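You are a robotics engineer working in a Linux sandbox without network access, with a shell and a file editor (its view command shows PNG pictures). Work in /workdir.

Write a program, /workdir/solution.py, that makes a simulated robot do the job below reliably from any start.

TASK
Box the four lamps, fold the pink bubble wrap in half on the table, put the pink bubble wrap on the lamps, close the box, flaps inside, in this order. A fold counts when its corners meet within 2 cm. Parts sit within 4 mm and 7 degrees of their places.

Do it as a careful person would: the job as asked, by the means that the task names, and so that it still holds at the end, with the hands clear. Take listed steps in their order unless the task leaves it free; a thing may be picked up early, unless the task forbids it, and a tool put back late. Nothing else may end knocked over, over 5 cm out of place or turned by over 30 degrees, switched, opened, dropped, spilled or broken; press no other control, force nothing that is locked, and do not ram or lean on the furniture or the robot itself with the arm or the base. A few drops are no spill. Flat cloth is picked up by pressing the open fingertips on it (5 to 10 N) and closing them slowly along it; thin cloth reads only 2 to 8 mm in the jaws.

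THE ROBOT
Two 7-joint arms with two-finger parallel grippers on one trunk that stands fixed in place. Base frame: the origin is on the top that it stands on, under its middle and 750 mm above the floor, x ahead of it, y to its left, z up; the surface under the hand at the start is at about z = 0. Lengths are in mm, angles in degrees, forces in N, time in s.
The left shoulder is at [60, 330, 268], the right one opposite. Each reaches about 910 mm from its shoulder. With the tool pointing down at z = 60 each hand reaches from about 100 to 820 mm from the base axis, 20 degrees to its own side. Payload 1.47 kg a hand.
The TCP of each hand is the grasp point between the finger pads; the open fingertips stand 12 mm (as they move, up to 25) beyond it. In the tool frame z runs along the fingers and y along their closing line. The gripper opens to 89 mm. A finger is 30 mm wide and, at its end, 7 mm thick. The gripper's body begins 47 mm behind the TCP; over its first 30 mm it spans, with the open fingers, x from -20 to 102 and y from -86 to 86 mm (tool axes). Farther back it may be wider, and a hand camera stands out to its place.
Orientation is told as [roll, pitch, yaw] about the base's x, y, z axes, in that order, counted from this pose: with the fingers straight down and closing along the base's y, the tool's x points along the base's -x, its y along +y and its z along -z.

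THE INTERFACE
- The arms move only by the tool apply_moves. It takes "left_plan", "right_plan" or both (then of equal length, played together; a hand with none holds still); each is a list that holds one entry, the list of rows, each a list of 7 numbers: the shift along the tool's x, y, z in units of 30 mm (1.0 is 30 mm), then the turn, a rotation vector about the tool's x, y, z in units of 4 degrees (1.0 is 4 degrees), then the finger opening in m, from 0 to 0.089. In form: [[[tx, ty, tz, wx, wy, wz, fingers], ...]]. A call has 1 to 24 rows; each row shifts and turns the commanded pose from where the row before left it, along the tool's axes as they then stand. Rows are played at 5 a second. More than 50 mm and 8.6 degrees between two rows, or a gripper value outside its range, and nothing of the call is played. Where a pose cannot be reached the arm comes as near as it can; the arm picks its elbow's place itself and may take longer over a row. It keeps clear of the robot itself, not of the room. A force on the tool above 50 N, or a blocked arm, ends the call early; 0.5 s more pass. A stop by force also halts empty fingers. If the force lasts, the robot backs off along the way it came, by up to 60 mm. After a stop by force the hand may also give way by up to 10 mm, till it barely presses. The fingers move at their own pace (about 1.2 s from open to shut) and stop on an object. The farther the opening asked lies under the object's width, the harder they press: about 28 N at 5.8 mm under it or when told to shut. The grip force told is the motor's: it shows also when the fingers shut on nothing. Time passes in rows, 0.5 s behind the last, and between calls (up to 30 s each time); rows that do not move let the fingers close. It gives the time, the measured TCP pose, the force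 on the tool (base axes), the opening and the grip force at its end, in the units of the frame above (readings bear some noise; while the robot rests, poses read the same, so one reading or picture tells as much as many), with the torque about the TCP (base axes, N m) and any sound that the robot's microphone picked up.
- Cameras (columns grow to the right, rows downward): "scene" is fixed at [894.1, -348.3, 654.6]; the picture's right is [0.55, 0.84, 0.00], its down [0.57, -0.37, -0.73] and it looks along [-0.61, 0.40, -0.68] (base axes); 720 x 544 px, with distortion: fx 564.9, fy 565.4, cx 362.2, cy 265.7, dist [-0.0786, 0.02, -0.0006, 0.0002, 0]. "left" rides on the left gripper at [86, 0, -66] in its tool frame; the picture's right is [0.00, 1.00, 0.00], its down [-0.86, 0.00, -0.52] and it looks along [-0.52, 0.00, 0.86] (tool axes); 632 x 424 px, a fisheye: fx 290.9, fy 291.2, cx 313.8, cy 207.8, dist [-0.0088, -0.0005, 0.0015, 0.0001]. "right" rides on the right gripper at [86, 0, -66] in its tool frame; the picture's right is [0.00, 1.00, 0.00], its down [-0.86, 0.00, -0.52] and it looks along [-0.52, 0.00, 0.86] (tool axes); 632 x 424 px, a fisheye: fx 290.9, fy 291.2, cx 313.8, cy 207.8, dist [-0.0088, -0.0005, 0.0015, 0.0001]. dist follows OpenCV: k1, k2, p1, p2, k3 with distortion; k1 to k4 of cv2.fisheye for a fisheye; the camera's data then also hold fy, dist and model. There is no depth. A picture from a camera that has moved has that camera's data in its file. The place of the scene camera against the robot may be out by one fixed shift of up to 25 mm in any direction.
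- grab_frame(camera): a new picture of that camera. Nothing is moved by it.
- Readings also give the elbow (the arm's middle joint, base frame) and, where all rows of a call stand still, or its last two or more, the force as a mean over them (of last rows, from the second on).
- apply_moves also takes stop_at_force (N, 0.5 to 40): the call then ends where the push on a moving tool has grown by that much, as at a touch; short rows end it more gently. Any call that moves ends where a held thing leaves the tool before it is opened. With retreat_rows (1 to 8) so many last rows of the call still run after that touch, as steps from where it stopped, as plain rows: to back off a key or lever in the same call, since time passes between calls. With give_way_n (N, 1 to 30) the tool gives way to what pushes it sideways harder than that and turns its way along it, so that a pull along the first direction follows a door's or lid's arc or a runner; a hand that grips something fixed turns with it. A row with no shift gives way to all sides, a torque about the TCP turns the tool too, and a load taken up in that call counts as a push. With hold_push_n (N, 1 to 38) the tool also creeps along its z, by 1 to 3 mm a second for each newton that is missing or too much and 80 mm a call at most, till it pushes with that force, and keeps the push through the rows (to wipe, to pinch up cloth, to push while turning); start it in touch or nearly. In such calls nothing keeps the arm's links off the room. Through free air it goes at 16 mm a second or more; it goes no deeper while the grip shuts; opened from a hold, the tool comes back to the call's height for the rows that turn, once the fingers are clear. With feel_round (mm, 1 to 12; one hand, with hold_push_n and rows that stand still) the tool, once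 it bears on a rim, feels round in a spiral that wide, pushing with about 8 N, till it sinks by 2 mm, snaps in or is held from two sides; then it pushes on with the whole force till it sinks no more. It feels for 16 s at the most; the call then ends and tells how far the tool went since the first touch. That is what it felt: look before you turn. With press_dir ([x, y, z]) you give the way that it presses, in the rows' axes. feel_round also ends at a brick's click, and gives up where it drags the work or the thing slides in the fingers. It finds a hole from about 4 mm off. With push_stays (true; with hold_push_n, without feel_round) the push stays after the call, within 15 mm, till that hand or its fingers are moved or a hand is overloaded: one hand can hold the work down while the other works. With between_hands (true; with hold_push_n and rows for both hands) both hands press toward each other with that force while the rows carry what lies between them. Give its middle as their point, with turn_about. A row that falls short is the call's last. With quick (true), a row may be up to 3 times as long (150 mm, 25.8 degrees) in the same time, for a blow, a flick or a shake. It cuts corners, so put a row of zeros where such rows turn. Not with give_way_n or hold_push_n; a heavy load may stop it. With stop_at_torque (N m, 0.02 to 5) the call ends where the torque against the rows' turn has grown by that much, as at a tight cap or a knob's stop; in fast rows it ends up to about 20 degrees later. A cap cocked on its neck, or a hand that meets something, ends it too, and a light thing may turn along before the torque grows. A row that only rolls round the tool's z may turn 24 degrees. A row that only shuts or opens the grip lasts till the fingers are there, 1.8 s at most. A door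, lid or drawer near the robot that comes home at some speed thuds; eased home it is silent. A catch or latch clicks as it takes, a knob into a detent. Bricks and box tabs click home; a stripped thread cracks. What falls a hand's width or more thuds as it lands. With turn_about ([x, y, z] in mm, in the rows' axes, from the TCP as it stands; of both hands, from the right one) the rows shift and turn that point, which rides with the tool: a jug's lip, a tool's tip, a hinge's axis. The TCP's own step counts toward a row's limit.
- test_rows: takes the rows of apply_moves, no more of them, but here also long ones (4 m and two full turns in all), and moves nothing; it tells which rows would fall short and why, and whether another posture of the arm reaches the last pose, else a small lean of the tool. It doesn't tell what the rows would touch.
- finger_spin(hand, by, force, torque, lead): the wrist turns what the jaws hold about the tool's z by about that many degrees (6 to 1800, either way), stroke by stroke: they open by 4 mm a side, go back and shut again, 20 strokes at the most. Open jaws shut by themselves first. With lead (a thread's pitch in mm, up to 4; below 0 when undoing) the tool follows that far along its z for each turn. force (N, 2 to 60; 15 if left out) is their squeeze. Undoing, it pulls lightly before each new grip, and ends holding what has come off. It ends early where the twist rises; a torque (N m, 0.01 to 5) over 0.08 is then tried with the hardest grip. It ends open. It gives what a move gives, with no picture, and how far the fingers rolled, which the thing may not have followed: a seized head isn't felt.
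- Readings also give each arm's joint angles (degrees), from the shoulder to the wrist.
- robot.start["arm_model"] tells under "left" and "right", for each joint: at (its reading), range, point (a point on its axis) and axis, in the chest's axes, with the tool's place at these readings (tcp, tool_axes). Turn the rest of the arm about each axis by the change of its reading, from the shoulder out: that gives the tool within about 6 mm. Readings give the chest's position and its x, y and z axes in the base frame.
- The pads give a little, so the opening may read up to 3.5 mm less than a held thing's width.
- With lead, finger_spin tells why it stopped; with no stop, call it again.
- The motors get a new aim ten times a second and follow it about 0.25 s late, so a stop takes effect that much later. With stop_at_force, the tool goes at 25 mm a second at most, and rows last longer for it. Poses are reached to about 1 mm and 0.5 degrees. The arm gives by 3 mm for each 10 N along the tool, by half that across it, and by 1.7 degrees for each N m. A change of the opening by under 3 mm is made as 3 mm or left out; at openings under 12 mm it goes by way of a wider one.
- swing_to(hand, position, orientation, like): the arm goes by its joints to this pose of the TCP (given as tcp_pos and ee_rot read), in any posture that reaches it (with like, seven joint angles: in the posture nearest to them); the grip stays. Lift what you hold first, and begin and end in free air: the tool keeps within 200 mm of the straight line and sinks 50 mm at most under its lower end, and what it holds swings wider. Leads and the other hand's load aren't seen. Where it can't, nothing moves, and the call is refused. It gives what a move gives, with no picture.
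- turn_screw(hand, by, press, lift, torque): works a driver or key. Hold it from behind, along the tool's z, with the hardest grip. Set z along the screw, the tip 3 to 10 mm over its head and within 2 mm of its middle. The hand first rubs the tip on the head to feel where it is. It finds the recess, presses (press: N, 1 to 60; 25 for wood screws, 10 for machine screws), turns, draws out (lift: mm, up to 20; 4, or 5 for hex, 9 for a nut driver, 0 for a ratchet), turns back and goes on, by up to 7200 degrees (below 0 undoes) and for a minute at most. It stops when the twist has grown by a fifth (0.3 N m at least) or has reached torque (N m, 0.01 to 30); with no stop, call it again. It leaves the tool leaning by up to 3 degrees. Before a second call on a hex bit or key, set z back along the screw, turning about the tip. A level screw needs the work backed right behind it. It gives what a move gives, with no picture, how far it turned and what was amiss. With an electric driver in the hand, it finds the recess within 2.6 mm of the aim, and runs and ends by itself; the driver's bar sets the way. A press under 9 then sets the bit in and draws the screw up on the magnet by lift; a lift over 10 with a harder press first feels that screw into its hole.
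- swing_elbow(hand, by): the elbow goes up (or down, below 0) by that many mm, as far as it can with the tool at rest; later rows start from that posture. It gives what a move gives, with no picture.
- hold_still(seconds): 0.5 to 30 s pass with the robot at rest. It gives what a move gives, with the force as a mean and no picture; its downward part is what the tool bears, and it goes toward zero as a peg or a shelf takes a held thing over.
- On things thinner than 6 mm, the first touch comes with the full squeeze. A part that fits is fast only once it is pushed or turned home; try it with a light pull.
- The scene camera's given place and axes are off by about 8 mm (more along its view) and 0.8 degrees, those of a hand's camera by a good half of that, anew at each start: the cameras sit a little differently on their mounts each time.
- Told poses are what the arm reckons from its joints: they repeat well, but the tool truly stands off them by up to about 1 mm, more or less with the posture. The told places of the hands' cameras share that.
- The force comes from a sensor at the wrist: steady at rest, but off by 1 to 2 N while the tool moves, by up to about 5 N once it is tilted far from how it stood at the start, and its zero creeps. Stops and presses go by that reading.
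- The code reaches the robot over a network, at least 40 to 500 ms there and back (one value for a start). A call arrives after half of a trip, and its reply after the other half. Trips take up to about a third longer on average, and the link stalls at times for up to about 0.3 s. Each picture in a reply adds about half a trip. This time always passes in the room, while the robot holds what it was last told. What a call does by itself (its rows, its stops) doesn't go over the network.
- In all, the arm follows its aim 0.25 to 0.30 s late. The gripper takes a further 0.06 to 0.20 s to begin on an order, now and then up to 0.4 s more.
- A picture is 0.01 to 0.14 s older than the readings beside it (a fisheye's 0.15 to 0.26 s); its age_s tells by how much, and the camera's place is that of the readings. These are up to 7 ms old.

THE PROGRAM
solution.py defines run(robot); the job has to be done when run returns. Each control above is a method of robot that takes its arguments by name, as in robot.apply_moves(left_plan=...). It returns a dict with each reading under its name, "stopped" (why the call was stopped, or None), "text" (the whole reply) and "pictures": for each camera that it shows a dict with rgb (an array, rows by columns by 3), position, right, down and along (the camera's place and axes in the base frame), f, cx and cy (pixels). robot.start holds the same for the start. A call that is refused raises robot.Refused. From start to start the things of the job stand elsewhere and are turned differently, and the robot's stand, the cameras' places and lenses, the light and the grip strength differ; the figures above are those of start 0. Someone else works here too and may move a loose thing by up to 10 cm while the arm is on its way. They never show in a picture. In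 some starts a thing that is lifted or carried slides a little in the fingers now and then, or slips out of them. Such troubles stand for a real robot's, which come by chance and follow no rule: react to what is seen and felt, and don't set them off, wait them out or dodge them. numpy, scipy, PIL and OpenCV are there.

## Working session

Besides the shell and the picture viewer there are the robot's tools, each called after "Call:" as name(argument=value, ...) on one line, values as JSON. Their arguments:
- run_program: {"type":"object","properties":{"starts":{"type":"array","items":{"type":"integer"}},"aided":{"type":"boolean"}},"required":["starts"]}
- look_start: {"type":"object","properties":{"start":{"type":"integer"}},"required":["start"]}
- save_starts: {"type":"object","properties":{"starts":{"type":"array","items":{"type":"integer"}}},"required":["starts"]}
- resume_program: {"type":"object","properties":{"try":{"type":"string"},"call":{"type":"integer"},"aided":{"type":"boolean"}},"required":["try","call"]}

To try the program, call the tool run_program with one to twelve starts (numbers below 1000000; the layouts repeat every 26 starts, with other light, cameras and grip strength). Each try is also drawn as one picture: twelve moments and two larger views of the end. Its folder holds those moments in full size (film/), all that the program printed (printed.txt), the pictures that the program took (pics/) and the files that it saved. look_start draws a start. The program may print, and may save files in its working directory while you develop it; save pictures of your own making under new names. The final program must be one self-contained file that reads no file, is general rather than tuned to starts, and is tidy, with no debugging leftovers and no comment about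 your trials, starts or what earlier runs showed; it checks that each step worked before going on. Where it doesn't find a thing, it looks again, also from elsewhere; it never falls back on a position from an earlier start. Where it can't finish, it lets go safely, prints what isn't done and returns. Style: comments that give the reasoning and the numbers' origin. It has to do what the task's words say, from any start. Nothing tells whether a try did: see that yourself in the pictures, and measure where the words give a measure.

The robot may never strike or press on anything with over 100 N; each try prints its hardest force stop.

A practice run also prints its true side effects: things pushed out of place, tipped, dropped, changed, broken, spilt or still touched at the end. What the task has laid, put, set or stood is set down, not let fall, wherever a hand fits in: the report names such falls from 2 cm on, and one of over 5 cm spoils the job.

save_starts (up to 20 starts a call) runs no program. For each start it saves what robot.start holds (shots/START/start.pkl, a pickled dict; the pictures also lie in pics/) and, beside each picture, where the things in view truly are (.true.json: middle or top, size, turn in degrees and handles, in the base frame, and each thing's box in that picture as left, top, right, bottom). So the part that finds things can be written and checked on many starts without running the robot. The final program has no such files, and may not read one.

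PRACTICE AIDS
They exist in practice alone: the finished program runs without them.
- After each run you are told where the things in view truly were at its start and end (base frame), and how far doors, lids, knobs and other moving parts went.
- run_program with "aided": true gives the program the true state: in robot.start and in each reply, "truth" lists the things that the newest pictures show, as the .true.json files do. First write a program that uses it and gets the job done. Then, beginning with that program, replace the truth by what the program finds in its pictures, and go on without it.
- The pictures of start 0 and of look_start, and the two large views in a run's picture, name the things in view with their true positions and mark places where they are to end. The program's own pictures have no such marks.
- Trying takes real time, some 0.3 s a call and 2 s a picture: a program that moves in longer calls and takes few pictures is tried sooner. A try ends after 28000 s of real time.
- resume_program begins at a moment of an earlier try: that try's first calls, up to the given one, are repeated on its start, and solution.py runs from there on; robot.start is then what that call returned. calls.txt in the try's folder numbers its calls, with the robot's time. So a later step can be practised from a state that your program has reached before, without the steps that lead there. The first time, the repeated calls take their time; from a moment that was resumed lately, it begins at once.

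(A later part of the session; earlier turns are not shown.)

```bash
cd /workdir; cat src/a_geom.py src/c_arms.py src/z_harness.py src/mk.sh; cat x/v2.py x/v3.py; cat dev/sm.sh dev/lay.sh; cat x/p3.py
```

```text
"""Pack four wrapped lamps and a folded sheet of bubble wrap into a mailer box, and close it.

Everything is found with the two hand cameras: a coarse search by colour on a flat chart of the
table, then a fit of the thing's known outline to the edges in the picture. Every step begins
with a look and ends with a check, so a step that went wrong can simply be begun again.
Lengths are in mm, angles in degrees, forces in N.
"""
from collections import namedtuple

import cv2
import numpy as np
from scipy.optimize import least_squares
from scipy.spatial.transform import Rotation

UP = np.array([0., 0., 1.])
FINGERS_DOWN = np.diag([-1., 1., -1.])  # the tool's axes at roll = pitch = yaw = 0
SHOULDER = {'left': np.array([60., 330., 0.]), 'right': np.array([60., -330., 0.])}
OTHER = {'left': 'right', 'right': 'left'}
CAMERA_IN_TOOL = np.array([86., 0., -66.])
OPEN = 89


class Setback(Exception):
    """A step did not work out."""


# ---------------------------------------------------------------- geometry

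def sind(angle):
    return np.sin(np.radians(angle))


def cosd(angle):
    return np.cos(np.radians(angle))


def norm(vector):
    return float(np.linalg.norm(vector))


def unit(vector):
    return np.asarray(vector, float) / norm(vector)


def level(angle):
    """The level unit vector with this heading."""
    return np.array([cosd(angle), sind(angle), 0.])


def heading(vector):
    return float(np.degrees(np.arctan2(vector[1], vector[0])))


def wrapped(angle, period=360):
    return (angle + period / 2) % period - period / 2


def at_height(point, z):
    return np.array([point[0], point[1], z], float)


def apart(a, b):
    """Distance along the table."""
    return norm(np.subtract(a[:2], b[:2]))


def turn(axis, angle):
    return Rotation.from_rotvec(unit(axis) * np.radians(angle)).as_matrix()


def pointing_down(yaw):
    """Fingers down; the camera is then on the side opposite to the heading `yaw`."""
    return turn(UP, yaw) @ FINGERS_DOWN


def leaning(yaw, toward, angle):
    """As pointing_down, with the wrist leant over toward a level direction."""
    return turn(np.cross(UP, toward), angle) @ pointing_down(yaw)


def yaw_and_lean(axes):
    """Undoes leaning(): the yaw, and the lean as a rotation vector."""
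    axis = np.cross(-UP, axes[:, 2])
    lean = axis / max(norm(axis), 1e-9) * np.arctan2(norm(axis), -axes[2, 2])
    return heading(-Rotation.from_rotvec(-lean).apply(axes[:, 0])), lean


def azimuth(hand, point, axes=FINGERS_DOWN):
    """Heading from the shoulder to the wrist, which the arm model puts 247 mm behind the TCP."""
    return heading(point - axes[:, 2] * 247 - SHOULDER[hand])


def easy_yaw(hand, point, yaw):
    """Of two opposite yaws the one with the camera outward, which keeps the last joint in mid range."""
    return yaw if abs(wrapped(yaw - azimuth(hand, point))) >= 90 else yaw + 180


def tip(opening):
    """How far the fingertips stand beyond the TCP: on their 55 mm links, 12 open and 25 shut."""
    return np.sqrt(55 ** 2 - (opening / 2 - 8.9) ** 2) - 30


class Frame:
    """Level axes of a thing on the table, from the (x, y, yaw) that begins its parameters."""

    def __init__(self, pose):
        self.centre, self.yaw = at_height(pose, 0), pose[2]
        self.u, self.v = level(self.yaw), level(self.yaw + 90)

    def at(self, u, v, z):
        u, v, z = (np.asarray(k, float)[..., None] for k in (u, v, z))
        return self.centre + u * self.u + v * self.v + z * UP

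    def local(self, point):
        return (point - self.centre) @ self.u, (point - self.centre) @ self.v


# ---------------------------------------------------------------- moving

# A waypoint. What is None stays as it was; `rows` is the least number of rows (0.2 s each).
To = namedtuple('To', 'place axes opening rows', defaults=(None, None, None, 1))


class Arms:
    """Turns waypoints in the base frame into the robot's rows, and keeps the latest readings."""
    # Beside the work, out of the other hand's way and of its pictures.
    PARKED = {'left': np.array([250., 590., 320.]), 'right': np.array([330., -480., 300.])}
    # A swing may sink 50 mm; from here the fingertips still clear the bin (130), the highest thing.
    SWING_HEIGHT = 210

    def __init__(self, robot):
        self.robot, self.reading = robot, robot.start
        self.models, self.chest = robot.start['arm_model'], np.array(robot.start['chest position'], float)
        self.cameras = {hand: Camera() for hand in SHOULDER}
        self.place, self.axes = {}, {}  # as last commanded
        self.opening = {hand: OPEN for hand in SHOULDER}
        for hand in SHOULDER:
            self._adopt(hand)

    def tcp(self, hand):
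        return np.array(self.reading[hand + '_tcp_pos'], float)

    def tool_axes(self, hand):
        return Rotation.from_euler('xyz', self.reading[hand + '_ee_rot'], degrees=True).as_matrix() @ FINGERS_DOWN

    def width(self, hand):
        return self.reading[hand + '_grip_width']

    def squeeze(self, hand):
        return self.reading[hand + '_grasp_force']

    def _adopt(self, hand):
        self.place[hand], self.axes[hand] = self.tcp(hand), self.tool_axes(hand)

    def _call(self, control, **arguments):
        try:
            reply = getattr(self.robot, control)(**arguments)
        except self.robot.Refused as refusal:
            raise Setback(f'{control} was refused: {refusal}') from None
        if 'left_tcp_pos' in reply:
            self.reading = reply
        return reply

    def wait(self, seconds):
        self._call('hold_still', seconds=seconds)

    def look(self, hand):
        """A picture lags its readings by up to 0.26 s, so the hand rests first."""
        self.wait(.5)
        picture = self._call('grab_frame', camera=hand)['pictures'][hand]
        return View(self.cameras[hand], picture, self.tcp(hand), self.tool_axes(hand), self.width(hand))

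    def poses(self, hand, way, step=45, turn_step=8):
        """One (place, axes, opening) a row. The yaw goes the way round that the last joint allows."""
        place, axes, opening = self.place[hand], self.axes[hand], self.opening[hand]
        yaw, lean = yaw_and_lean(axes)
        last_joint = self.reading[hand + '_joint angles'][6]
        wound = azimuth(hand, place, axes) + 180 + (last_joint if hand == 'left' else -last_joint)
        yaw = wound + wrapped(yaw - wound)
        poses = []
        for to in way:
            new_place = place if to.place is None else np.asarray(to.place, float)
            new_opening = opening if to.opening is None else to.opening
            new_yaw, new_lean = yaw, lean
            if to.axes is not None:
                new_yaw, new_lean = yaw_and_lean(to.axes)
                facing = azimuth(hand, new_place, to.axes)
                new_yaw = facing + (new_yaw - facing) % 360
            angle = abs(new_yaw - yaw) + np.degrees(norm(new_lean - lean))
            count = max(to.rows, int(np.ceil(max(norm(new_place - place) / step, angle / turn_step) - 1e-6)))
            for k in np.arange(1, count + 1) / count:
                tilt = Rotation.from_rotvec(lean + (new_lean - lean) * k).as_matrix()
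                poses.append((place + (new_place - place) * k, tilt @ pointing_down(yaw + (new_yaw - yaw) * k),
                              opening + (new_opening - opening) * k))
            place, opening, yaw, lean = new_place, new_opening, new_yaw, new_lean
        return poses

    def _rows(self, hand, poses):
        place, axes, rows = self.place[hand], self.axes[hand], []
        for new_place, new_axes, opening in poses:
            spin = Rotation.from_matrix(axes.T @ new_axes).as_rotvec(degrees=True)
            row = *(axes.T @ (new_place - place) / 30), *(spin / 4), np.clip(opening, 0, OPEN) / 1000
            rows.append([float(number) for number in row])
            place, axes = new_place, new_axes
        return rows

    def play(self, plans, **options):
        """Plays equally long lists of poses, one for each hand. True if an asked-for touch ended it."""
        for first in range(0, len(next(iter(plans.values()))), 24):
            parts = {hand: poses[first:first + 24] for hand, poses in plans.items()}
            rows = {hand + '_plan': [self._rows(hand, poses)] for hand, poses in parts.items()}
            stopped = self._call('apply_moves', **rows, **options)['stopped']
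            short = False
            for hand, poses in parts.items():
                self.place[hand], self.axes[hand], self.opening[hand] = poses[-1]
                missed = norm(self.tcp(hand) - self.place[hand]) > 12
                if stopped or missed or 'hold_push_n' in options:
                    self._adopt(hand)
                short |= missed and 'hold_push_n' not in options
            if stopped and 'as was asked' in stopped:
                return True
            if stopped or short:
                raise Setback(stopped or 'a hand fell short of its aim')
        return False

    def go(self, hand, *way, step=45, turn_step=8, **options):
        return self.play({hand: self.poses(hand, way, step, turn_step)}, **options)

    def grip(self, hand, opening):
        self.go(hand, To(opening=opening))

    def shift(self, hand, by, **options):
        return self.go(hand, To(self.place[hand] + by), **options)

    def rise(self, hand, z):
        if self.place[hand][2] < z - 1:
            self.go(hand, To(at_height(self.place[hand], z)))

    def _posture(self, hand, place, axes):
        """Joint angles for a pose with the elbow straight up (third joint at 0), far from all limits."""
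        model = self.models[hand]

        def error(free):
            spin, shift = np.eye(3), np.zeros(3)
            for rest, point, axis, angle in zip(model['at'], model['point'], model['axis'], np.insert(free, 2, 0)):
                joint = turn(axis, angle - rest)
                spin, shift = spin @ joint, shift + spin @ (point - joint @ point)
            twist = Rotation.from_matrix(spin @ np.transpose(model['tool_axes']) @ axes.T).as_rotvec()
            return np.r_[spin @ model['tcp'] + shift + self.chest - place, 200 * twist]

        sign, facing = (1 if hand == 'right' else -1), azimuth(hand, place, axes)
        low, high = np.delete(model['range'], 2, 0).T
        seed = [sign * facing, 0, 115, 0, 65, sign * (180 - (yaw_and_lean(axes)[0] - facing) % 360)]
        best = least_squares(error, np.clip(seed, low + 1, high - 1), bounds=(low, high), max_nfev=60)
        return np.insert(best.x, 2, 0)

    def swing(self, hand, place, axes):
        """To a pose in free air by the joints, which also undoes any drift of the elbow."""
        self.rise(hand, self.SWING_HEIGHT)
        place = np.asarray(place, float)
        angles = Rotation.from_matrix(axes @ FINGERS_DOWN).as_euler('xyz', degrees=True)
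        reply = self._call('swing_to', hand=hand, position=place.tolist(), orientation=angles.tolist(),
                           like=self._posture(hand, place, axes).tolist())
        self.place[hand], self.axes[hand] = place, axes
        if reply['stopped'] or norm(self.tcp(hand) - place) > 12:
            self._adopt(hand)
            raise Setback(reply['stopped'] or 'a swing fell short of its aim')

    def park(self, hand):
        spot = self.PARKED[hand]
        if norm(self.place[hand] - spot) > 5:
            self.swing(hand, spot, pointing_down(azimuth(hand, spot) + 180))

    def view(self, hand, target, distance, bearing=None, tilt=0):
        """Looks at a point along a bearing (if none: back toward the shoulder), `tilt` off the vertical.

        The camera looks 31 degrees off the fingers. Leaning the hand by 21 of them puts the
        target a little above the picture's middle, clear of the fingers.
        """
        if bearing is None:
            bearing = heading(SHOULDER[hand] - target)
        axes = leaning(bearing, -level(bearing), tilt - 21)
        sight = level(bearing) * sind(tilt) - UP * cosd(tilt)
        self.swing(hand, target - sight * distance - axes @ CAMERA_IN_TOOL, axes)
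        return self.look(hand)




# ================= practice harness (never part of the final file) =================
import pickle, copy, functools, traceback
np.set_printoptions(precision=1, suppress=True, linewidth=200)
LOG, TRUTH, STATES, STACK = [], {}, {}, []
TRACE = open('trace.txt', 'w')
class Tap:
    def __init__(s, robot):
        s.r, s.start, s.Refused, s.n = robot, robot.start, robot.Refused, 0; s.take(robot.start)
    def take(s, rep):
        tr = rep.get('truth') or []
        if isinstance(tr, dict): tr = tr.get('things', tr)
        for t in tr:
            n = t['name']
            if 'wrapped lamp' in n: n = 'lamp%d' % round(max(t['size']))
            old = TRUTH.get(n)
            if old and (n in ('pink bubble wrap', 'mailer box') or n[:4] == 'lamp' and n != 'lamps') and 'left_tcp_pos' in rep:
                d = np.subtract(t['centre'], old['centre']); near = min(norm(np.subtract(rep[h+'_tcp_pos'], c)) for h in SHOULDER for c in (t['centre'], old['centre']))
                if norm(d) > 3: print(s.n, STACK[-1:], n, old['centre'], '->', t['centre'], 'hand %.0f' % near, np.array(rep['left_tcp_pos']).round(), np.array(rep['right_tcp_pos']).round(), file=TRACE, flush=True)
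            TRUTH[n] = t
        if STACK and STACK[-1] in ('lay_in_box', 'fold_flap', 'take_by_fold', 'lay_folded', 'even_edges') and 'left_tcp_pos' in rep: print('W', s.n, STACK[-1], wst(), file=TRACE, flush=True)
        if rep.get('heard') and 'thud' not in str(rep['heard']): print('  HEARD', rep['heard'], rep.get('clock'))
        if rep.get('stopped') and 'as was asked' not in rep['stopped']: print('  STOP', s.n, rep['stopped'][:150])
        return rep
    def __getattr__(s, name):
        def call(**kw):
            s.n += 1; return s.take(getattr(s.r, name)(**kw))
        return call
def say(*a): print(*a, file=NOTES, flush=True)
def wst():
    w = TRUTH.get('pink bubble wrap')
    if not w: return ''
    C = np.array(w['own_corners']); ex = unit(C[3]-C[0]); ey = np.cross(UP, ex); b = TRUTH.get('mailer box'); loc = ''
    if b and apart(w['centre'], b['centre']) < 110:
        f = Frame([*b['centre'][:2], b['yaw']]); loc = ' in box c(%d,%d) yaw%d ' % (*f.local(np.array(w['centre'])), heading(ex)-b['yaw']) + ' '.join('(%d,%d,%d)' % (*f.local(c), c[2]) for c in C)
    d = [(int((C[i]-C[j])@ex), int((C[i]-C[j])@ey)) for i, j in ((1, 0), (2, 3))]
    (a, b), (c, e) = d
    return 'wrap top%d dx%+.0f dy%+.0f rot%+.0f gaps %.0f %.0f' % (w['top_z'], (a+c)/2, (b+e)/2, e-b, norm(C[0]-C[1]), norm(C[2]-C[3])) + loc
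def bst(job):
    b = TRUTH.get('mailer box')
    if not b or job.box is None: return ''
    return 'boxerr %s ' % (job.box[:3]-[*b['centre'][:2], b['yaw']]) + ' '.join('%s%.0f' % (k[11:13], TRUTH[k]['now']) for k in sorted(TRUTH) if k.startswith('mailer box '))
def lst(job):
    b = TRUTH.get('mailer box')
    if not b: return ''
    f = Frame([*b['centre'][:2], b['yaw']])
    return ' '.join('%s(%d,%d,%d)' % (n[4:], *f.local(np.array(t['centre'])), t['centre'][2]) for n, t in TRUTH.items() if n[:4] == 'lamp' and n != 'lamps' and apart(t['centre'], f.centre) < 130)
def tapped(name):
    f = getattr(Job, name)
    @functools.wraps(f)
    def g(job, *a, **k):
        STACK.append(name); arms = job.arms
        STATES[arms.robot.n] = STATES.get(arms.robot.n) or dict(at=name, bin=job.bin, box=copy.deepcopy(job.box), wrap=copy.deepcopy(job.wrap), lane=job.lane, closing=job.closing, opening=dict(arms.opening), cams={h: dict(vars(c)) for h, c in arms.cameras.items()})
        pickle.dump(STATES, open('states.pkl', 'wb')); n0 = arms.robot.n
        try: r = f(job, *a, **k)
        except Setback as e: say('  '*len(STACK)+name, n0, 'SETBACK', e); raise
        finally: STACK.pop()
        extra = ''
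        if name in ('calibrate',): extra = '%s %s' % (r, arms.cameras[a[0]].mount)
        elif name == 'survey': extra = 'lane %.0f bin %s %s' % (job.lane, job.bin, bst(job))
        elif name in ('see_box', 'drag_box', 'nudge_box'): extra = '%s %s %s' % (job.box, bst(job), lst(job))
        elif name == 'see_lamps': extra = ' '.join(str(p[:5]) for p in r)
        elif name == 'pick_lamp': extra = '%s %s w%.1f f%.1f' % (a[0], r[:5], arms.width(a[0]), arms.squeeze(a[0]))
        elif name == 'lamp_offset': extra = '%.1f' % r
        elif name == 'put_lamp': extra = 'u%.0f high %.0f %s' % (a[2], arms.place[a[0]][2]-60-job.lamp_grasp_height(a[1]), lst(job))
        elif name == 'spread': extra = '%s %s %s' % (*a, lst(job))
        elif name in ('see_fold', 'see_wrap', 'pinch_middle', 'take_by_fold'): extra = '%s w%.1f %s' % (job.wrap, arms.width('left'), wst())
        else: extra = '%s %s %s' % (r if isinstance(r, (bool, float, np.bool_, tuple, np.ndarray, list)) else '', wst(), bst(job))
        say('  '*len(STACK)+name, '%d-%d t%.0f' % (n0, arms.robot.n, arms.reading['clock']), extra)
        if name in LOUD: print(name, extra)
        return r
    setattr(Job, name, g)
LOUD = ()
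for name, f in list(vars(Job).items()):
    if callable(f) and not isinstance(f, staticmethod) and name[0] != '_' and name not in ('wide_views', 'spot_box', 'on_lid', 'right_tips_at', 'bring_box', 'bring_box_to_pack', 'bring_box_to_close'): tapped(name)
plain_look = Arms.look
def look(arms, hand):
    v = plain_look(arms, hand)
    LOG.append(dict(tag=STACK[-1] if STACK else '', stack=list(STACK), n=arms.robot.n, cam=hand, truth=copy.deepcopy(TRUTH), p=arms.tcp(hand), R=arms.tool_axes(hand), g=arms.width(hand), camera=dict(vars(v.camera))))
    pickle.dump(LOG, open('log.pkl', 'wb'))
    return v
Arms.look = look
plain_run = run
def run(robot):
    global NOTES
    NOTES = open('notes.txt', 'w')
    STATES['model'] = {k: robot.start[k] for k in ('arm_model', 'chest position')}
    vary(robot)
    plain_run(Tap(robot))
    print('END', wst()[:60])
def vary(robot): pass
#!/bin/bash
# mk.sh [extra files] : practice build ; mk.sh final : the final file
cd /workdir/src
if [ "$1" = final ]; then cat a_geom.py b_vision.py c_arms.py d_job.py > ../solution.py; else cat a_geom.py b_vision.py c_arms.py d_job.py z_harness.py "$@" > ../solution.py; fi
cat a_geom.py b_vision.py c_arms.py d_job.py > /workdir/dev/sol.py
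python3 -m py_compile ../solution.py
def vary(robot):
    rng = np.random.default_rng(int(abs(robot.start['left_tcp_pos'][0])*10+abs(robot.start['right_tcp_pos'][1])*10+robot.start['pictures']['scene']['f']*100))
    Job.SKEW, Job.DEPTH, Job.ORDER = float(rng.choice([10, 12])), float(rng.choice([24, 29])), [(-1, 1), (1, -1)][rng.integers(2)]; say('VARY', Job.SKEW, Job.DEPTH, Job.ORDER[0])
def vary(robot):
    rng = np.random.default_rng(int(abs(robot.start['left_tcp_pos'][0])*10+abs(robot.start['right_tcp_pos'][1])*10+robot.start['pictures']['scene']['f']*100))
    Job.SKEW, Job.PUSH = float(rng.choice([8, 9.5])), float(rng.choice([0, 140.5])); fake = rng.integers(6); say('VARY', Job.SKEW, Job.PUSH, 'fake', fake)
    def off():
        return level(rng.uniform(0, 360))[:2] * rng.uniform(15, 60)
    def once(name, nth, before):
        f, count = getattr(Job, name), [0]
        def g(job, *a, **k):
            count[0] += 1
            if count[0] == nth: a = before(job, *a) or a; say('FAKE', name)
            return f(job, *a, **k)
        setattr(Job, name, g)
    def stale_lamp(job, hand, lamp):
        lamp = lamp.copy(); lamp[:2] += off(); return hand, lamp
    def stale_wrap(job, *a): job.wrap = job.wrap.copy(); job.wrap[:2] += off()
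    def stale_box(job, *a): job.box = job.box.copy(); job.box[:2] += off()
    def offcentre(job, hand, lamp, u):
        arms = job.arms; w = arms.opening[hand]; arms.grip(hand, arms.width(hand) + 14); arms.shift(hand, level(lamp[2]) * rng.choice([-30, 28, 12, -12])); arms.go(hand, To(opening=w, rows=6), To())
    def drop(job, hand, lamp, u):
        arms = job.arms; here = at_height(arms.place[hand], 120); arms.go(hand, To(here, rows=3), To(here + (at_height(job.box, 120) - here) * rng.uniform(0, .45))); arms.grip(hand, arms.width(hand) + 10)
    if fake == 0: once('pick_lamp', rng.integers(1, 5), stale_lamp); once('pinch_middle', 1, stale_wrap)
    if fake == 1: once('put_lamp', rng.integers(1, 5), stale_box); once('take_by_fold', 1, stale_wrap)
    if fake == 2: once('drag_box', 1, stale_box); once('lay_in_box', 1, stale_box)
    if fake == 3: once('put_lamp', rng.integers(1, 5), offcentre)
    if fake == 4: once('put_lamp', rng.integers(1, 5), drop)
#!/bin/bash
# summary of the wrap's state through the runs of one batch
cd /workdir/runs
for d in $1_*; do echo -n "${d#*_} $(grep VARY $d/notes.txt | cut -c6-) "; python3 - $d <<'P'
import sys,re
o=[];last=None
for l in open(sys.argv[1]+'/notes.txt'):
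    k=l.split()[0]; m=re.search(r'dx(\S+) dy(\S+) rot(\S+) gaps (\d+) (\d+)(?: in box c(\S+) yaw(\S+))?',l)
    if 'SETBACK' in l and l.startswith('  '+k): o.append('!'+l.split('SETBACK')[1].strip()[:40])
    if m and k in('see_fold','lay_in_box','fold_flaps','tuck_in'):
        t='%s %s %s g%d'%(m[1],m[2],m[3],max(int(m[4]),int(m[5])))
        if k=='see_fold':
            if t==last: continue
            last=t; t='V%.0f '%float(re.search(r'\[(.*?)\]',l)[1].split()[4])+t
        if k in('lay_in_box','tuck_in'): t+=' c%s y%s'%(m[6],m[7])
        if k=='tuck_in': t+=' '+' '.join(re.findall(r'(?:li|tu)\d+',l))
        o.append(t)
print(' | '.join(o))
P
done
#!/bin/bash
cd /workdir/src
python3 res.py ../x/p3.py 057_start1060:243 057_start1055:224 057_start1052:225 >/dev/null
def body(job):
    arms = job.arms
    job.lay_in_box(); box = Box(job.box)
    axes = leaning(box.yaw + 180, box.v, 45)
    def at(u, v, z): return To(box.at(u, v, z) - axes[:, 2] * tip(0), axes, 0)
    say('S start', wst())
    for u, v, z, k in ((10, 45, 70, 14), (10, 45, 70, 20), (10, 45, 66, 28)):
        arms.go('left', at(u, v, 110)._replace(rows=5), at(u, v, z)._replace(rows=5)); say('S down', wst())
        arms.go('left', at(u, v - k, z), step=4); say('S drawn', wst())
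        arms.go('left', at(u, v - k, 110), step=10); say('S up', u, v, z, k, wst())
```

```bash
cd /workdir; cat src/b_vision.py
```

```text
# ---------------------------------------------------------------- pictures

def chroma(rgb):
    """(log red/green, log blue/green): shade leaves it alone and a colour cast only shifts it."""
    logs = np.log(np.maximum(rgb, 0) + 2.)
    return np.stack([logs[..., 0] - logs[..., 1], logs[..., 2] - logs[..., 1]], -1)


def nearness(tint, wanted, radius):
    return np.clip(1.5 - np.linalg.norm(tint - wanted, axis=-1) / radius, 0, 1)


class Camera:
    """What is learnt about a hand camera in this run: its colour cast and how it sits on its mount.

    The colours are chromas measured in hand-camera pictures, counted from the table's wood or
    from the box's pale inside. Each colour test gives 0 (no) to 1 (yes).
    """
    PALE_FROM_WOOD = np.array([-.21, .355])
    BLUER = np.array([-.3, 1])  # the way from the card's colour to the film's

    def __init__(self):
        self.mount = np.zeros(6)  # shift (mm) and turn (degrees) from the told place, in its own axes
        self.calibrated = False
        self.wood = np.array([.2, -.47])
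        self.pale = self.wood + self.PALE_FROM_WOOD

    def balance(self, view):
        """Takes the commonest woody colour in a wide view of the table for the wood."""
        tints = chroma(cv2.blur(view.rgb, (5, 5)))[20:250:3, 120:510:3].reshape(-1, 2)
        for radius in (.25, .15, .1, .1):
            near = tints[np.linalg.norm(tints - self.wood, axis=1) < radius]
            if len(near):
                self.wood = np.median(near, 0)
        self.pale = self.wood + self.PALE_FROM_WOOD

    def table(self, rgb):
        return nearness(chroma(rgb), self.wood, .22)

    def pink(self, rgb):
        return nearness(chroma(rgb) - self.wood, (.28, .56), .25)

    def blue(self, rgb):
        """The bin's rim. The added grey mutes its shaded outer wall, which is blue only in patches."""
        return np.clip(((chroma(rgb + 12) - self.wood) @ (-1, 1) - 1) / .3, 0, 1)

    def card(self, rgb):
        return nearness(chroma(rgb), self.pale, .17)

    def outer_card(self, rgb):
        return nearness(chroma(rgb) - self.wood, (-.15, .08), .1)

    def film(self, rgb):
        """The lamps' clear wrapping, as against the wood."""
        return nearness(chroma(rgb) - self.wood, (-.235, .46), .2)

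    def film_in_box(self, rgb):
        """The same as against the card, than which it is only 0.11 bluer."""
        tint = chroma(rgb) - self.pale
        bluer = tint @ self.BLUER / .11
        return np.clip(2 * bluer - .5, 0, 1) * (bluer < 2.5) * (np.abs(tint[..., 0] + .03) < .14)


class View:
    """One picture of a hand camera, with the pose of the hand that took it."""

    def __init__(self, camera, picture, tcp, axes, opening):
        self.camera, self.picture = camera, picture
        self.rgb = picture['rgb'].astype(np.float32)
        self.smooth = cv2.GaussianBlur(self.rgb, (0, 0), 1.)
        self.told_place = np.array(picture['position'], float)
        self.told_axes = Rotation.from_matrix(np.column_stack([picture[k] for k in ('right', 'down', 'along')]))
        # What can be used: the lens's circle (60 degrees round its axis), less the gripper.
        self.free = np.zeros(self.rgb.shape[:2], np.uint8)
        cv2.circle(self.free, (int(picture['cx']), int(picture['cy'])), int(1.04 * picture['f']), 1, -1)
        self.free[:2] = self.free[-50:] = 0
        gap, end = opening / 2, tip(opening)
        blade = [(gap - 2, end + 1), (gap + 11, end + 1), (gap + 19, end - 30), (gap - 2, end - 45)]
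        links = [(gap + 3, end - 30), (gap + 26, end - 30), (95, -47), (gap + 3, -50)]
        for side in (-1, 1):
            for part in (blade, links):
                self.hide(tcp + np.array([(x, side * y, z) for x in (-16, 16) for y, z in part]) @ axes.T)

    @property
    def place(self):
        return self.told_place + self.told_axes.apply(self.camera.mount[:3])

    def project(self, points):
        """Pixels of points in the base frame, by OpenCV's fisheye model."""
        axes = (self.told_axes * Rotation.from_rotvec(np.radians(self.camera.mount[3:]))).as_matrix()
        x, y, z = np.moveaxis((points - self.place) @ axes, -1, 0)
        radius = np.hypot(x, y) + 1e-9
        angle = np.arctan2(radius, z)
        lens = self.picture
        scale = angle * np.polyval([*lens['dist'][::-1], 1], np.minimum(angle, 1.5) ** 2) / radius
        return np.stack([lens['cx'] + lens['f'] * scale * x, lens['cy'] + lens['fy'] * scale * y], -1)

    def hide(self, corners):
        """Leaves out what lies behind a convex body."""
        cv2.fillConvexPoly(self.free, cv2.convexHull(self.project(corners).astype(np.int32)), 0)

    def hide_colour(self, colour):
        self.free[cv2.dilate(colour(self.camera, self.smooth), np.ones((5, 5))) > .5] = 0

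    @staticmethod
    def sample(image, pixels):
        """The image at any array of pixels; cv2.remap wants them as a picture of limited size."""
        flat = pixels.reshape(-1, 2).astype(np.float32)
        rows = np.pad(flat, ((0, -len(flat) % 1024), (0, 0))).reshape(-1, 1024, 2)
        values = cv2.remap(image, rows, None, cv2.INTER_LINEAR).reshape(-1, *image.shape[2:])
        return values[:len(flat)].reshape(*pixels.shape[:-1], *image.shape[2:])

    def chart(self, points, colour):
        """For each point +1 if it shows in this colour, -1 if in another, 0 if it is hidden."""
        pixels = self.project(points)
        score = colour(self.camera, self.sample(self.smooth, pixels))
        return ((2 * score - 1) * (self.sample(self.free, pixels) > 0)).astype(np.float32)

    def share(self, points, colour):
        """Which part of the points that can be seen shows in this colour."""
        chart = self.chart(points, colour)
        return (chart > 0).sum() / max(1, (chart != 0).sum())

    def edges(self, outline, colour, reach):
        """Looks across an outline, up to `reach` pixels either way, for where the colour ends."""
        points, along, outward = outline
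        pixels = self.project(points)
        tangent = self.project(points + along) - pixels
        tangent /= np.linalg.norm(tangent, axis=1, keepdims=True) + 1e-9
        normal = tangent[:, ::-1] * (-1, 1)
        normal *= np.sign(((self.project(points + outward) - pixels) * normal).sum(1, keepdims=True))
        steps = np.arange(-reach - 4, reach + 4.1, .5)
        lines = pixels[:, None] + normal[:, None] * steps[None, :, None]
        profile = np.mean([self.sample(self.rgb, lines + tangent[:, None] * k) for k in (-1.5, -.5, .5, 1.5)], 0)
        free = self.sample(self.free, lines) > 0
        # The best step in the colour's score, over 3.5 pixels on either side, the nearer the better.
        sums = np.pad(np.cumsum(colour(self.camera, profile), 1), ((0, 0), (1, 0)))
        i, row = np.arange(8, len(steps) - 8), np.arange(len(points))
        drop = (sums[:, i - 1] - sums[:, i - 8] - sums[:, i + 9] + sums[:, i + 2]) / 7
        drop *= free[:, i - 8] & free[:, i] & free[:, i + 8]
        best = np.argmax(drop - .2 * np.abs(steps[i]) / reach, 1)
        found, index = drop[row, best] > .45, i[best]
        # The score is not linear in the pixel values, so the edge itself is put where the raw
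        # colours are mixed half and half.
        for _ in range(2):
            index = np.clip(index, 8, len(steps) - 9)
            window = profile[row[:, None], index[:, None] + np.arange(-8, 9)]
            inner, outer = window[:, :4].mean(1, keepdims=True), window[:, -4:].mean(1, keepdims=True)
            mix = ((window[:, 4:13] - outer) * (inner - outer)).sum(2) / (((inner - outer) ** 2).sum(2) + 1)
            offset = steps[index] + (np.clip(mix, -.2, 1.2).sum(1) - 4.5) / 2
            index = np.round((offset - steps[0]) * 2).astype(int)
        visible = free[:, len(steps) // 2 - 8] & free[:, len(steps) // 2 + 8]
        return Edges(found, visible, pixels + normal * offset[:, None], normal)


Edges = namedtuple('Edges', 'found visible pixels normal')


# ---------------------------------------------------------------- shapes
# A shape has parameters that begin with (x, y, yaw), with `spread`, how far each may stray from
# a guess; an outline for the fine fit; and a template, at one height, for the coarse search.
# The sizes were measured by fitting these outlines to calibrated pictures.

def trace(*lines):
    """Points, directions and outward directions along lines given as (from, to, outward, count)."""
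    points, along, outward = [], [], []
    for start, end, out, count in lines:
        points.append(start + (end - start) * ((np.arange(count) + .5) / count)[:, None])
        along += [unit(end - start)] * count
        outward += [out] * count
    return np.vstack(points), np.array(along), np.array(outward)


def rectangle(u, v, half_u, half_v, rim):
    """Template: +1 inside, -1 in a rim round it."""
    return 2. * ((abs(u) < half_u) & (abs(v) < half_v)) - ((abs(u) < half_u + rim) & (abs(v) < half_v + rim))


class Box(Frame):
    """The mailer box, 200 x 182 x 60: u runs along the lid's hinge, v from the front wall to it.

    Parameters: x, y, yaw and the angles of the lid, the -u flap and the +u flap (0 is shut).
    """
    colour, height, period, span = Camera.card, 60, 360, 320
    rest, spread, slack = (182, 180, 152), (20, 20, 5, 4, 4, 4), 1.5
    INSIDE = 98  # from the middle to the inner face of a side wall

    def on_lid(self, angle, u, r):
        """The point r from the hinge; the tuck's crease is at r = 176."""
        return self.at(u, 91 - r * cosd(angle), 62 + r * sind(angle))

    def on_flap(self, side, angle, v, r):
        return self.at(side * (100 - r * cosd(angle)), v, 58 + r * sind(angle))

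    def hide_in(self, view):
        """Takes the open box out of a view: a lamp's film can hardly be told from its pale card."""
        view.hide(self.at(*np.meshgrid((-103, 103), (-94, 94), (0, 62))).reshape(-1, 3))
        view.hide(self.at(*np.meshgrid((-103, 103), (91, 280), (52, 85))).reshape(-1, 3))
        for side, reach, z in ((-1, 179, 58), (1, 170, 95)):
            view.hide(np.array([self.at(side * u, v, h) for u, h in ((100, 58), (reach, z)) for v in (-85, 90)]))

    def covers(self, point, margin):
        return bool(self.footprint(*self.local(point), margin))

    @staticmethod
    def footprint(u, v, margin):
        body_and_lid = (abs(u) < 100 + margin) & (v > -91 - margin) & (v < 275 + margin)
        return body_and_lid | (u > -176 - margin) & (u < 167 + margin) & (abs(v - 3) < 85 + margin)

    @classmethod
    def template(cls, u, v):
        """The inside counts for nothing, since it may be filled."""
        return 2. * cls.footprint(u, v, 0) - cls.footprint(u, v, 25) - ((abs(u) < 95) & (abs(v) < 86))

    def lid_sides(self, angle):
        return [(self.on_lid(angle, side * 99.7, 8), self.on_lid(angle, side * 99.7, 170), side * self.u, 16)
                for side in (-1, 1)]

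    @classmethod
    def outline(cls, pose, eye):
        box = cls(pose)
        lines = [(box.at(-95, -91, 60), box.at(95, -91, 60), -box.v, 20), *box.lid_sides(pose[3])]
        for side, angle in ((-1, pose[4]), (1, pose[5])):
            # A flap's ends, its free edge and the sides of its slot.
            for v0, r0, v1, r1, out, count in (
                    (-82, 8, -82, 72, -box.v, 10), (87.2, 12, 87.2, 72, box.v, 10),
                    (-77, 76, 82, 76, side * box.u, 16),
                    (-35, 42.8, 42, 42.8, side * box.u, 8), (-35, 53.9, 42, 53.9, -side * box.u, 8)):
                lines.append((box.on_flap(side, angle, v0, r0), box.on_flap(side, angle, v1, r1), out, count))
        return trace(*lines)


class OpenLid(Box):
    """The box at its closing place, known by its lid alone, so that the flaps may stand anyhow."""
    period, spread = 60, (20, 20, 5, 15, 4, 4)

    @staticmethod
    def template(u, v):
        return rectangle(u, v - 185, 100, 94, 25) * (v > 91)

    @classmethod
    def outline(cls, pose, eye):
        """The lid's sides and the end of the tuck, which is 30 long and stands at 68 degrees to the lid."""
        box, bend = cls(pose), pose[3] - 68
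        end = box.on_lid(pose[3], 0, 176) + 30 * (UP * sind(bend) - box.v * cosd(bend))
        return trace((end - box.u * 75, end + box.u * 75, box.v, 20), *box.lid_sides(pose[3]))


class LoweredLid(OpenLid):
    """The same with the lid shut or ajar, known by its outer face. Perspective tells its angle."""
    colour, rest = Camera.outer_card, (8, 0, 0)

    @staticmethod
    def template(u, v):
        return rectangle(u, v, 100, 90, 25)

    @classmethod
    def outline(cls, pose, eye):
        box = cls(pose)
        ends = [(box.on_lid(pose[3], -90, r), box.on_lid(pose[3], 90, r), side * box.v, 16) for r, side in ((0, 1), (178, -1))]
        return trace(*ends, *box.lid_sides(pose[3]))


class Bin(Frame):
    """The blue bin's rim: 395 along u, 261 along v, 128 high."""
    colour, height, period, span = Camera.blue, 128, 180, 260
    rest, spread, slack = (), (20, 20, 5), 3

    def clearance(self, point):
        """How far a point on the box's side of the bin is from the rim."""
        return abs(self.local(point)[1]) - 130

    @staticmethod
    def template(u, v):
        return rectangle(u, v, 197, 130, 25) - ((abs(u) < 170) & (abs(v) < 105))

    @classmethod
    def outline(cls, pose, eye):
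        rim = cls(pose)
        return trace(*[(rim.at(-150, s * 130.5, 128), rim.at(150, s * 130.5, 128), s * rim.v, 16) for s in (-1, 1)],
                     *[(rim.at(s * 197.5, -85, 128), rim.at(s * 197.5, 85, 128), s * rim.u, 16) for s in (-1, 1)])


class FlatWrap(Frame):
    """The pink sheet lying open: 165 along u, 310 along v."""
    colour, height, period, span = Camera.pink, 3, 180, 200
    rest, spread, slack = (), (30, 30, 10), 1.5

    @staticmethod
    def template(u, v):
        return rectangle(u, v, 82, 155, 20)

    @classmethod
    def outline(cls, pose, eye):
        sheet = cls(pose)
        return trace(*[(sheet.at(s * 82.3, -148, 3), sheet.at(s * 82.3, 148, 3), s * sheet.u, 30) for s in (-1, 1)],
                     *[(sheet.at(-76, s * 154.8, 3), sheet.at(76, s * 154.8, 3), s * sheet.v, 18) for s in (-1, 1)])


class FoldedWrap(Frame):
    """The sheet folded in half: the free edges lie at -v, and at +v the fold stands as a 45 mm loop.

    Parameters: the middle of the fold, the yaw, the width near the free edges and the length.
    """
    colour, height, period, span = Camera.pink, 15, 180, 200
    rest, spread, slack = (175, 136), (30, 30, 10, 15, 20), 5

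    @staticmethod
    def template(u, v):
        return rectangle(u, v + 68, 87, 69, 20)

    @classmethod
    def outline(cls, pose, eye):
        """The fold is wavy, so only its middle is used, where the fingers will take it."""
        sheet, half, end = cls(pose), pose[3] / 2, -pose[4]
        return trace((sheet.at(-20, 0, 26), sheet.at(20, 0, 26), sheet.v, 10),
                     (sheet.at(-70, end, 5), sheet.at(70, end, 5), -sheet.v, 12),
                     *[(sheet.at(s * half, end + 22, 6), sheet.at(s * half, end + 66, 14), s * sheet.u, 12) for s in (-1, 1)])


class Lamp(Frame):
    """A wrapped lamp, lying along u: an oval bar 42 high that tapers to an edge at each end.

    Parameters: x, y, yaw, length and width as they show, and the height of its axis.
    """
    colour, height, period, span = Camera.film, 22, 180, 110
    rest, spread, slack = (152, 41, 20), (20, 20, 10, 20, 10, .01), 4
    BULGE = 5.6  # the jaws meet the highest bubbles, which stand this much beyond the mean outline

    @staticmethod
    def template(u, v):
        return rectangle(u, v, 70, 20, 14) * (abs(u) < 70)

    @classmethod
    def outline(cls, pose, eye):
        lamp, lines = cls(pose), []
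        half, wide, z = pose[3] / 2, pose[4] / 2, pose[5]
        for side in (-1, 1):
            # Where the line of sight grazes the oval.
            out = unit(np.cross(lamp.u, lamp.at(0, side * wide, z) - eye))
            out *= np.sign(out @ lamp.v * side)
            v, rise = np.array([wide ** 2 * (out @ lamp.v), 18 ** 2 * out[2]]) / np.hypot(wide * (out @ lamp.v), 18 * out[2])
            lines.append((lamp.at(18 - half, v, z + rise), lamp.at(half - 18, v, z + rise), out, 16))
            lines.append((lamp.at(side * half, -wide / 2, z + 2), lamp.at(side * half, wide / 2, z + 2), side * lamp.u, 7))
        return trace(*lines)


# ---------------------------------------------------------------- finding things

def fit(shape, views, guess, reaches=(14, 6, 4)):
    """Fits a shape to the edges in some views of one camera, and its mount too while that is unknown.

    Gives the parameters and their support: the part of the visible outline that met an edge.
    That is taken apart for the edges along u and along v, since either kind alone lets it slide.
    """
    camera, size = views[0].camera, len(guess)
    prior, spread = np.array(guess, float), np.array(shape.spread, float)
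    if not camera.calibrated:
        # A hand camera is told to be off by about 4 mm and 0.5 degrees.
        camera.mount = np.zeros(6)
        prior, spread = np.r_[prior, camera.mount], np.r_[spread, 4, 4, 4, .5, .5, .5]
    now = prior

    def misses(values):
        if not camera.calibrated:
            camera.mount = values[size:]
        return np.concatenate([
            ((view.project(shape.outline(values, view.place)[0]) - seen.pixels) * seen.normal).sum(1)
            for view, seen in zip(views, edges)])

    for reach in reaches:
        edges = [view.edges(shape.outline(now, view.place), shape.colour, reach) for view in views]
        found = np.concatenate([seen.found for seen in edges])
        for step in range(5):
            # Gauss-Newton, with weights that shut out false edges more and more.
            miss = misses(now)
            slope = np.stack([(misses(now + nudge) - miss) / .05 for nudge in np.eye(len(now)) * .05], 1)
            weight = found / (1 + (miss / max(.6 * shape.slack, reach / 2 ** step)) ** 2) ** 2
            now = now - np.linalg.solve(slope.T @ (slope * weight[:, None]) + np.diag(spread ** -2),
                                        slope.T @ (weight * miss) + (now - prior) / spread ** 2)
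    met = found & (np.abs(misses(now)) < shape.slack)
    visible = np.concatenate([seen.visible for seen in edges])
    along_u = np.tile(np.abs(shape.outline(now, views[0].place)[1] @ level(now[2])) > .7, len(views))
    support = min((met & visible & kind).sum() / max(8, (visible & kind).sum()) for kind in (along_u, ~along_u))
    return now[:size], support


def candidates(shape, view, count, apart_by=40):
    """The best places for a shape's template on a chart of the table, at 4 mm and 4 degrees."""
    grid = np.stack([*np.meshgrid(np.arange(60., 800, 4), np.arange(-860., 640, 4), indexing='ij'),
                     np.full((185, 375), float(shape.height))], -1)
    chart = view.chart(grid, shape.colour)
    x, y = np.meshgrid(*[np.arange(-(shape.span // 4), shape.span // 4 + 1) * 4.] * 2, indexing='ij')
    best, best_yaw = np.full(chart.shape, -1.), np.zeros(chart.shape)
    for yaw in np.arange(-shape.period / 2, shape.period / 2, 4):
        kernel = shape.template(x * cosd(yaw) + y * sind(yaw), y * cosd(yaw) - x * sind(yaw))
        kernel = kernel / np.where(kernel > 0, kernel[kernel > 0].sum(), -kernel[kernel < 0].sum()) / 2
        score = cv2.filter2D(chart, -1, kernel.astype(np.float32), borderType=cv2.BORDER_CONSTANT)
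        best_yaw[score > best] = yaw
        best = np.maximum(best, score)
    for _ in range(count):
        peak = np.unravel_index(best.argmax(), best.shape)
        if best[peak] < .3:
            return
        yield np.array([*grid[peak][:2], best_yaw[peak], *shape.rest])
        best[np.linalg.norm(grid - grid[peak], axis=-1) < apart_by] = -1


def locate(shape, view, guess=None):
    """The shape's parameters, or None: where it was last seen if it is still there, else anywhere."""
    if guess is not None:
        pose, support = fit(shape, [view], guess)
        if support > .45:
            return pose
    fits = [fit(shape, [view], pose) for pose in candidates(shape, view, 4)]
    pose, support = max(fits, key=lambda result: result[1], default=(None, 0))
    return pose if support > .45 else None


def find_lamps(view):
    """Every clear bar of a lamp's size (they show 131 to 168 long and 34 to 47 wide) on the table."""
    lamps = []
    fits = [fit(Lamp, [view], guess, reaches=(24, 14, 6)) for guess in candidates(Lamp, view, 12, apart_by=30)]
    for pose, support in sorted(fits, key=lambda result: -result[1]):
        sized = 115 < pose[3] < 182 and 27 < pose[4] < 54
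        # A wall of the white tray looks much the same, but has not the table on both sides.
        sides = [Frame(pose).at(np.arange(-50, 51, 5), side * (pose[4] / 2 + 7), 20) for side in (-1, 1)]
        alone = all(view.share(points, Camera.table) > .3 for points in sides)
        if support > .6 and sized and alone and all(apart(pose, other) > 30 for other in lamps):
            lamps.append(pose)
    return lamps


def learn_card(view, pose):
    """Takes the card's colour from the open lid, where the picture shows it."""
    u, r = np.meshgrid(np.arange(-80, 81, 10), np.arange(15, 120, 10))
    points = Box(pose).on_lid(pose[3], u, r)
    pixels = view.project(points[view.chart(points, Camera.card) > 0])
    if len(pixels) > 30:
        view.camera.pale = np.median(chroma(view.sample(view.smooth, pixels)), 0)


def lamp_columns(view, box):
    """For each mm across the box's inside, how much of its middle 100 mm along v is lamp."""
    u, v = np.meshgrid(np.arange(-Box.INSIDE, Box.INSIDE + 1), np.arange(-50, 51, 2))
    return (view.chart(box.at(u, v, 28), Camera.film_in_box) > 0).mean(0)
```

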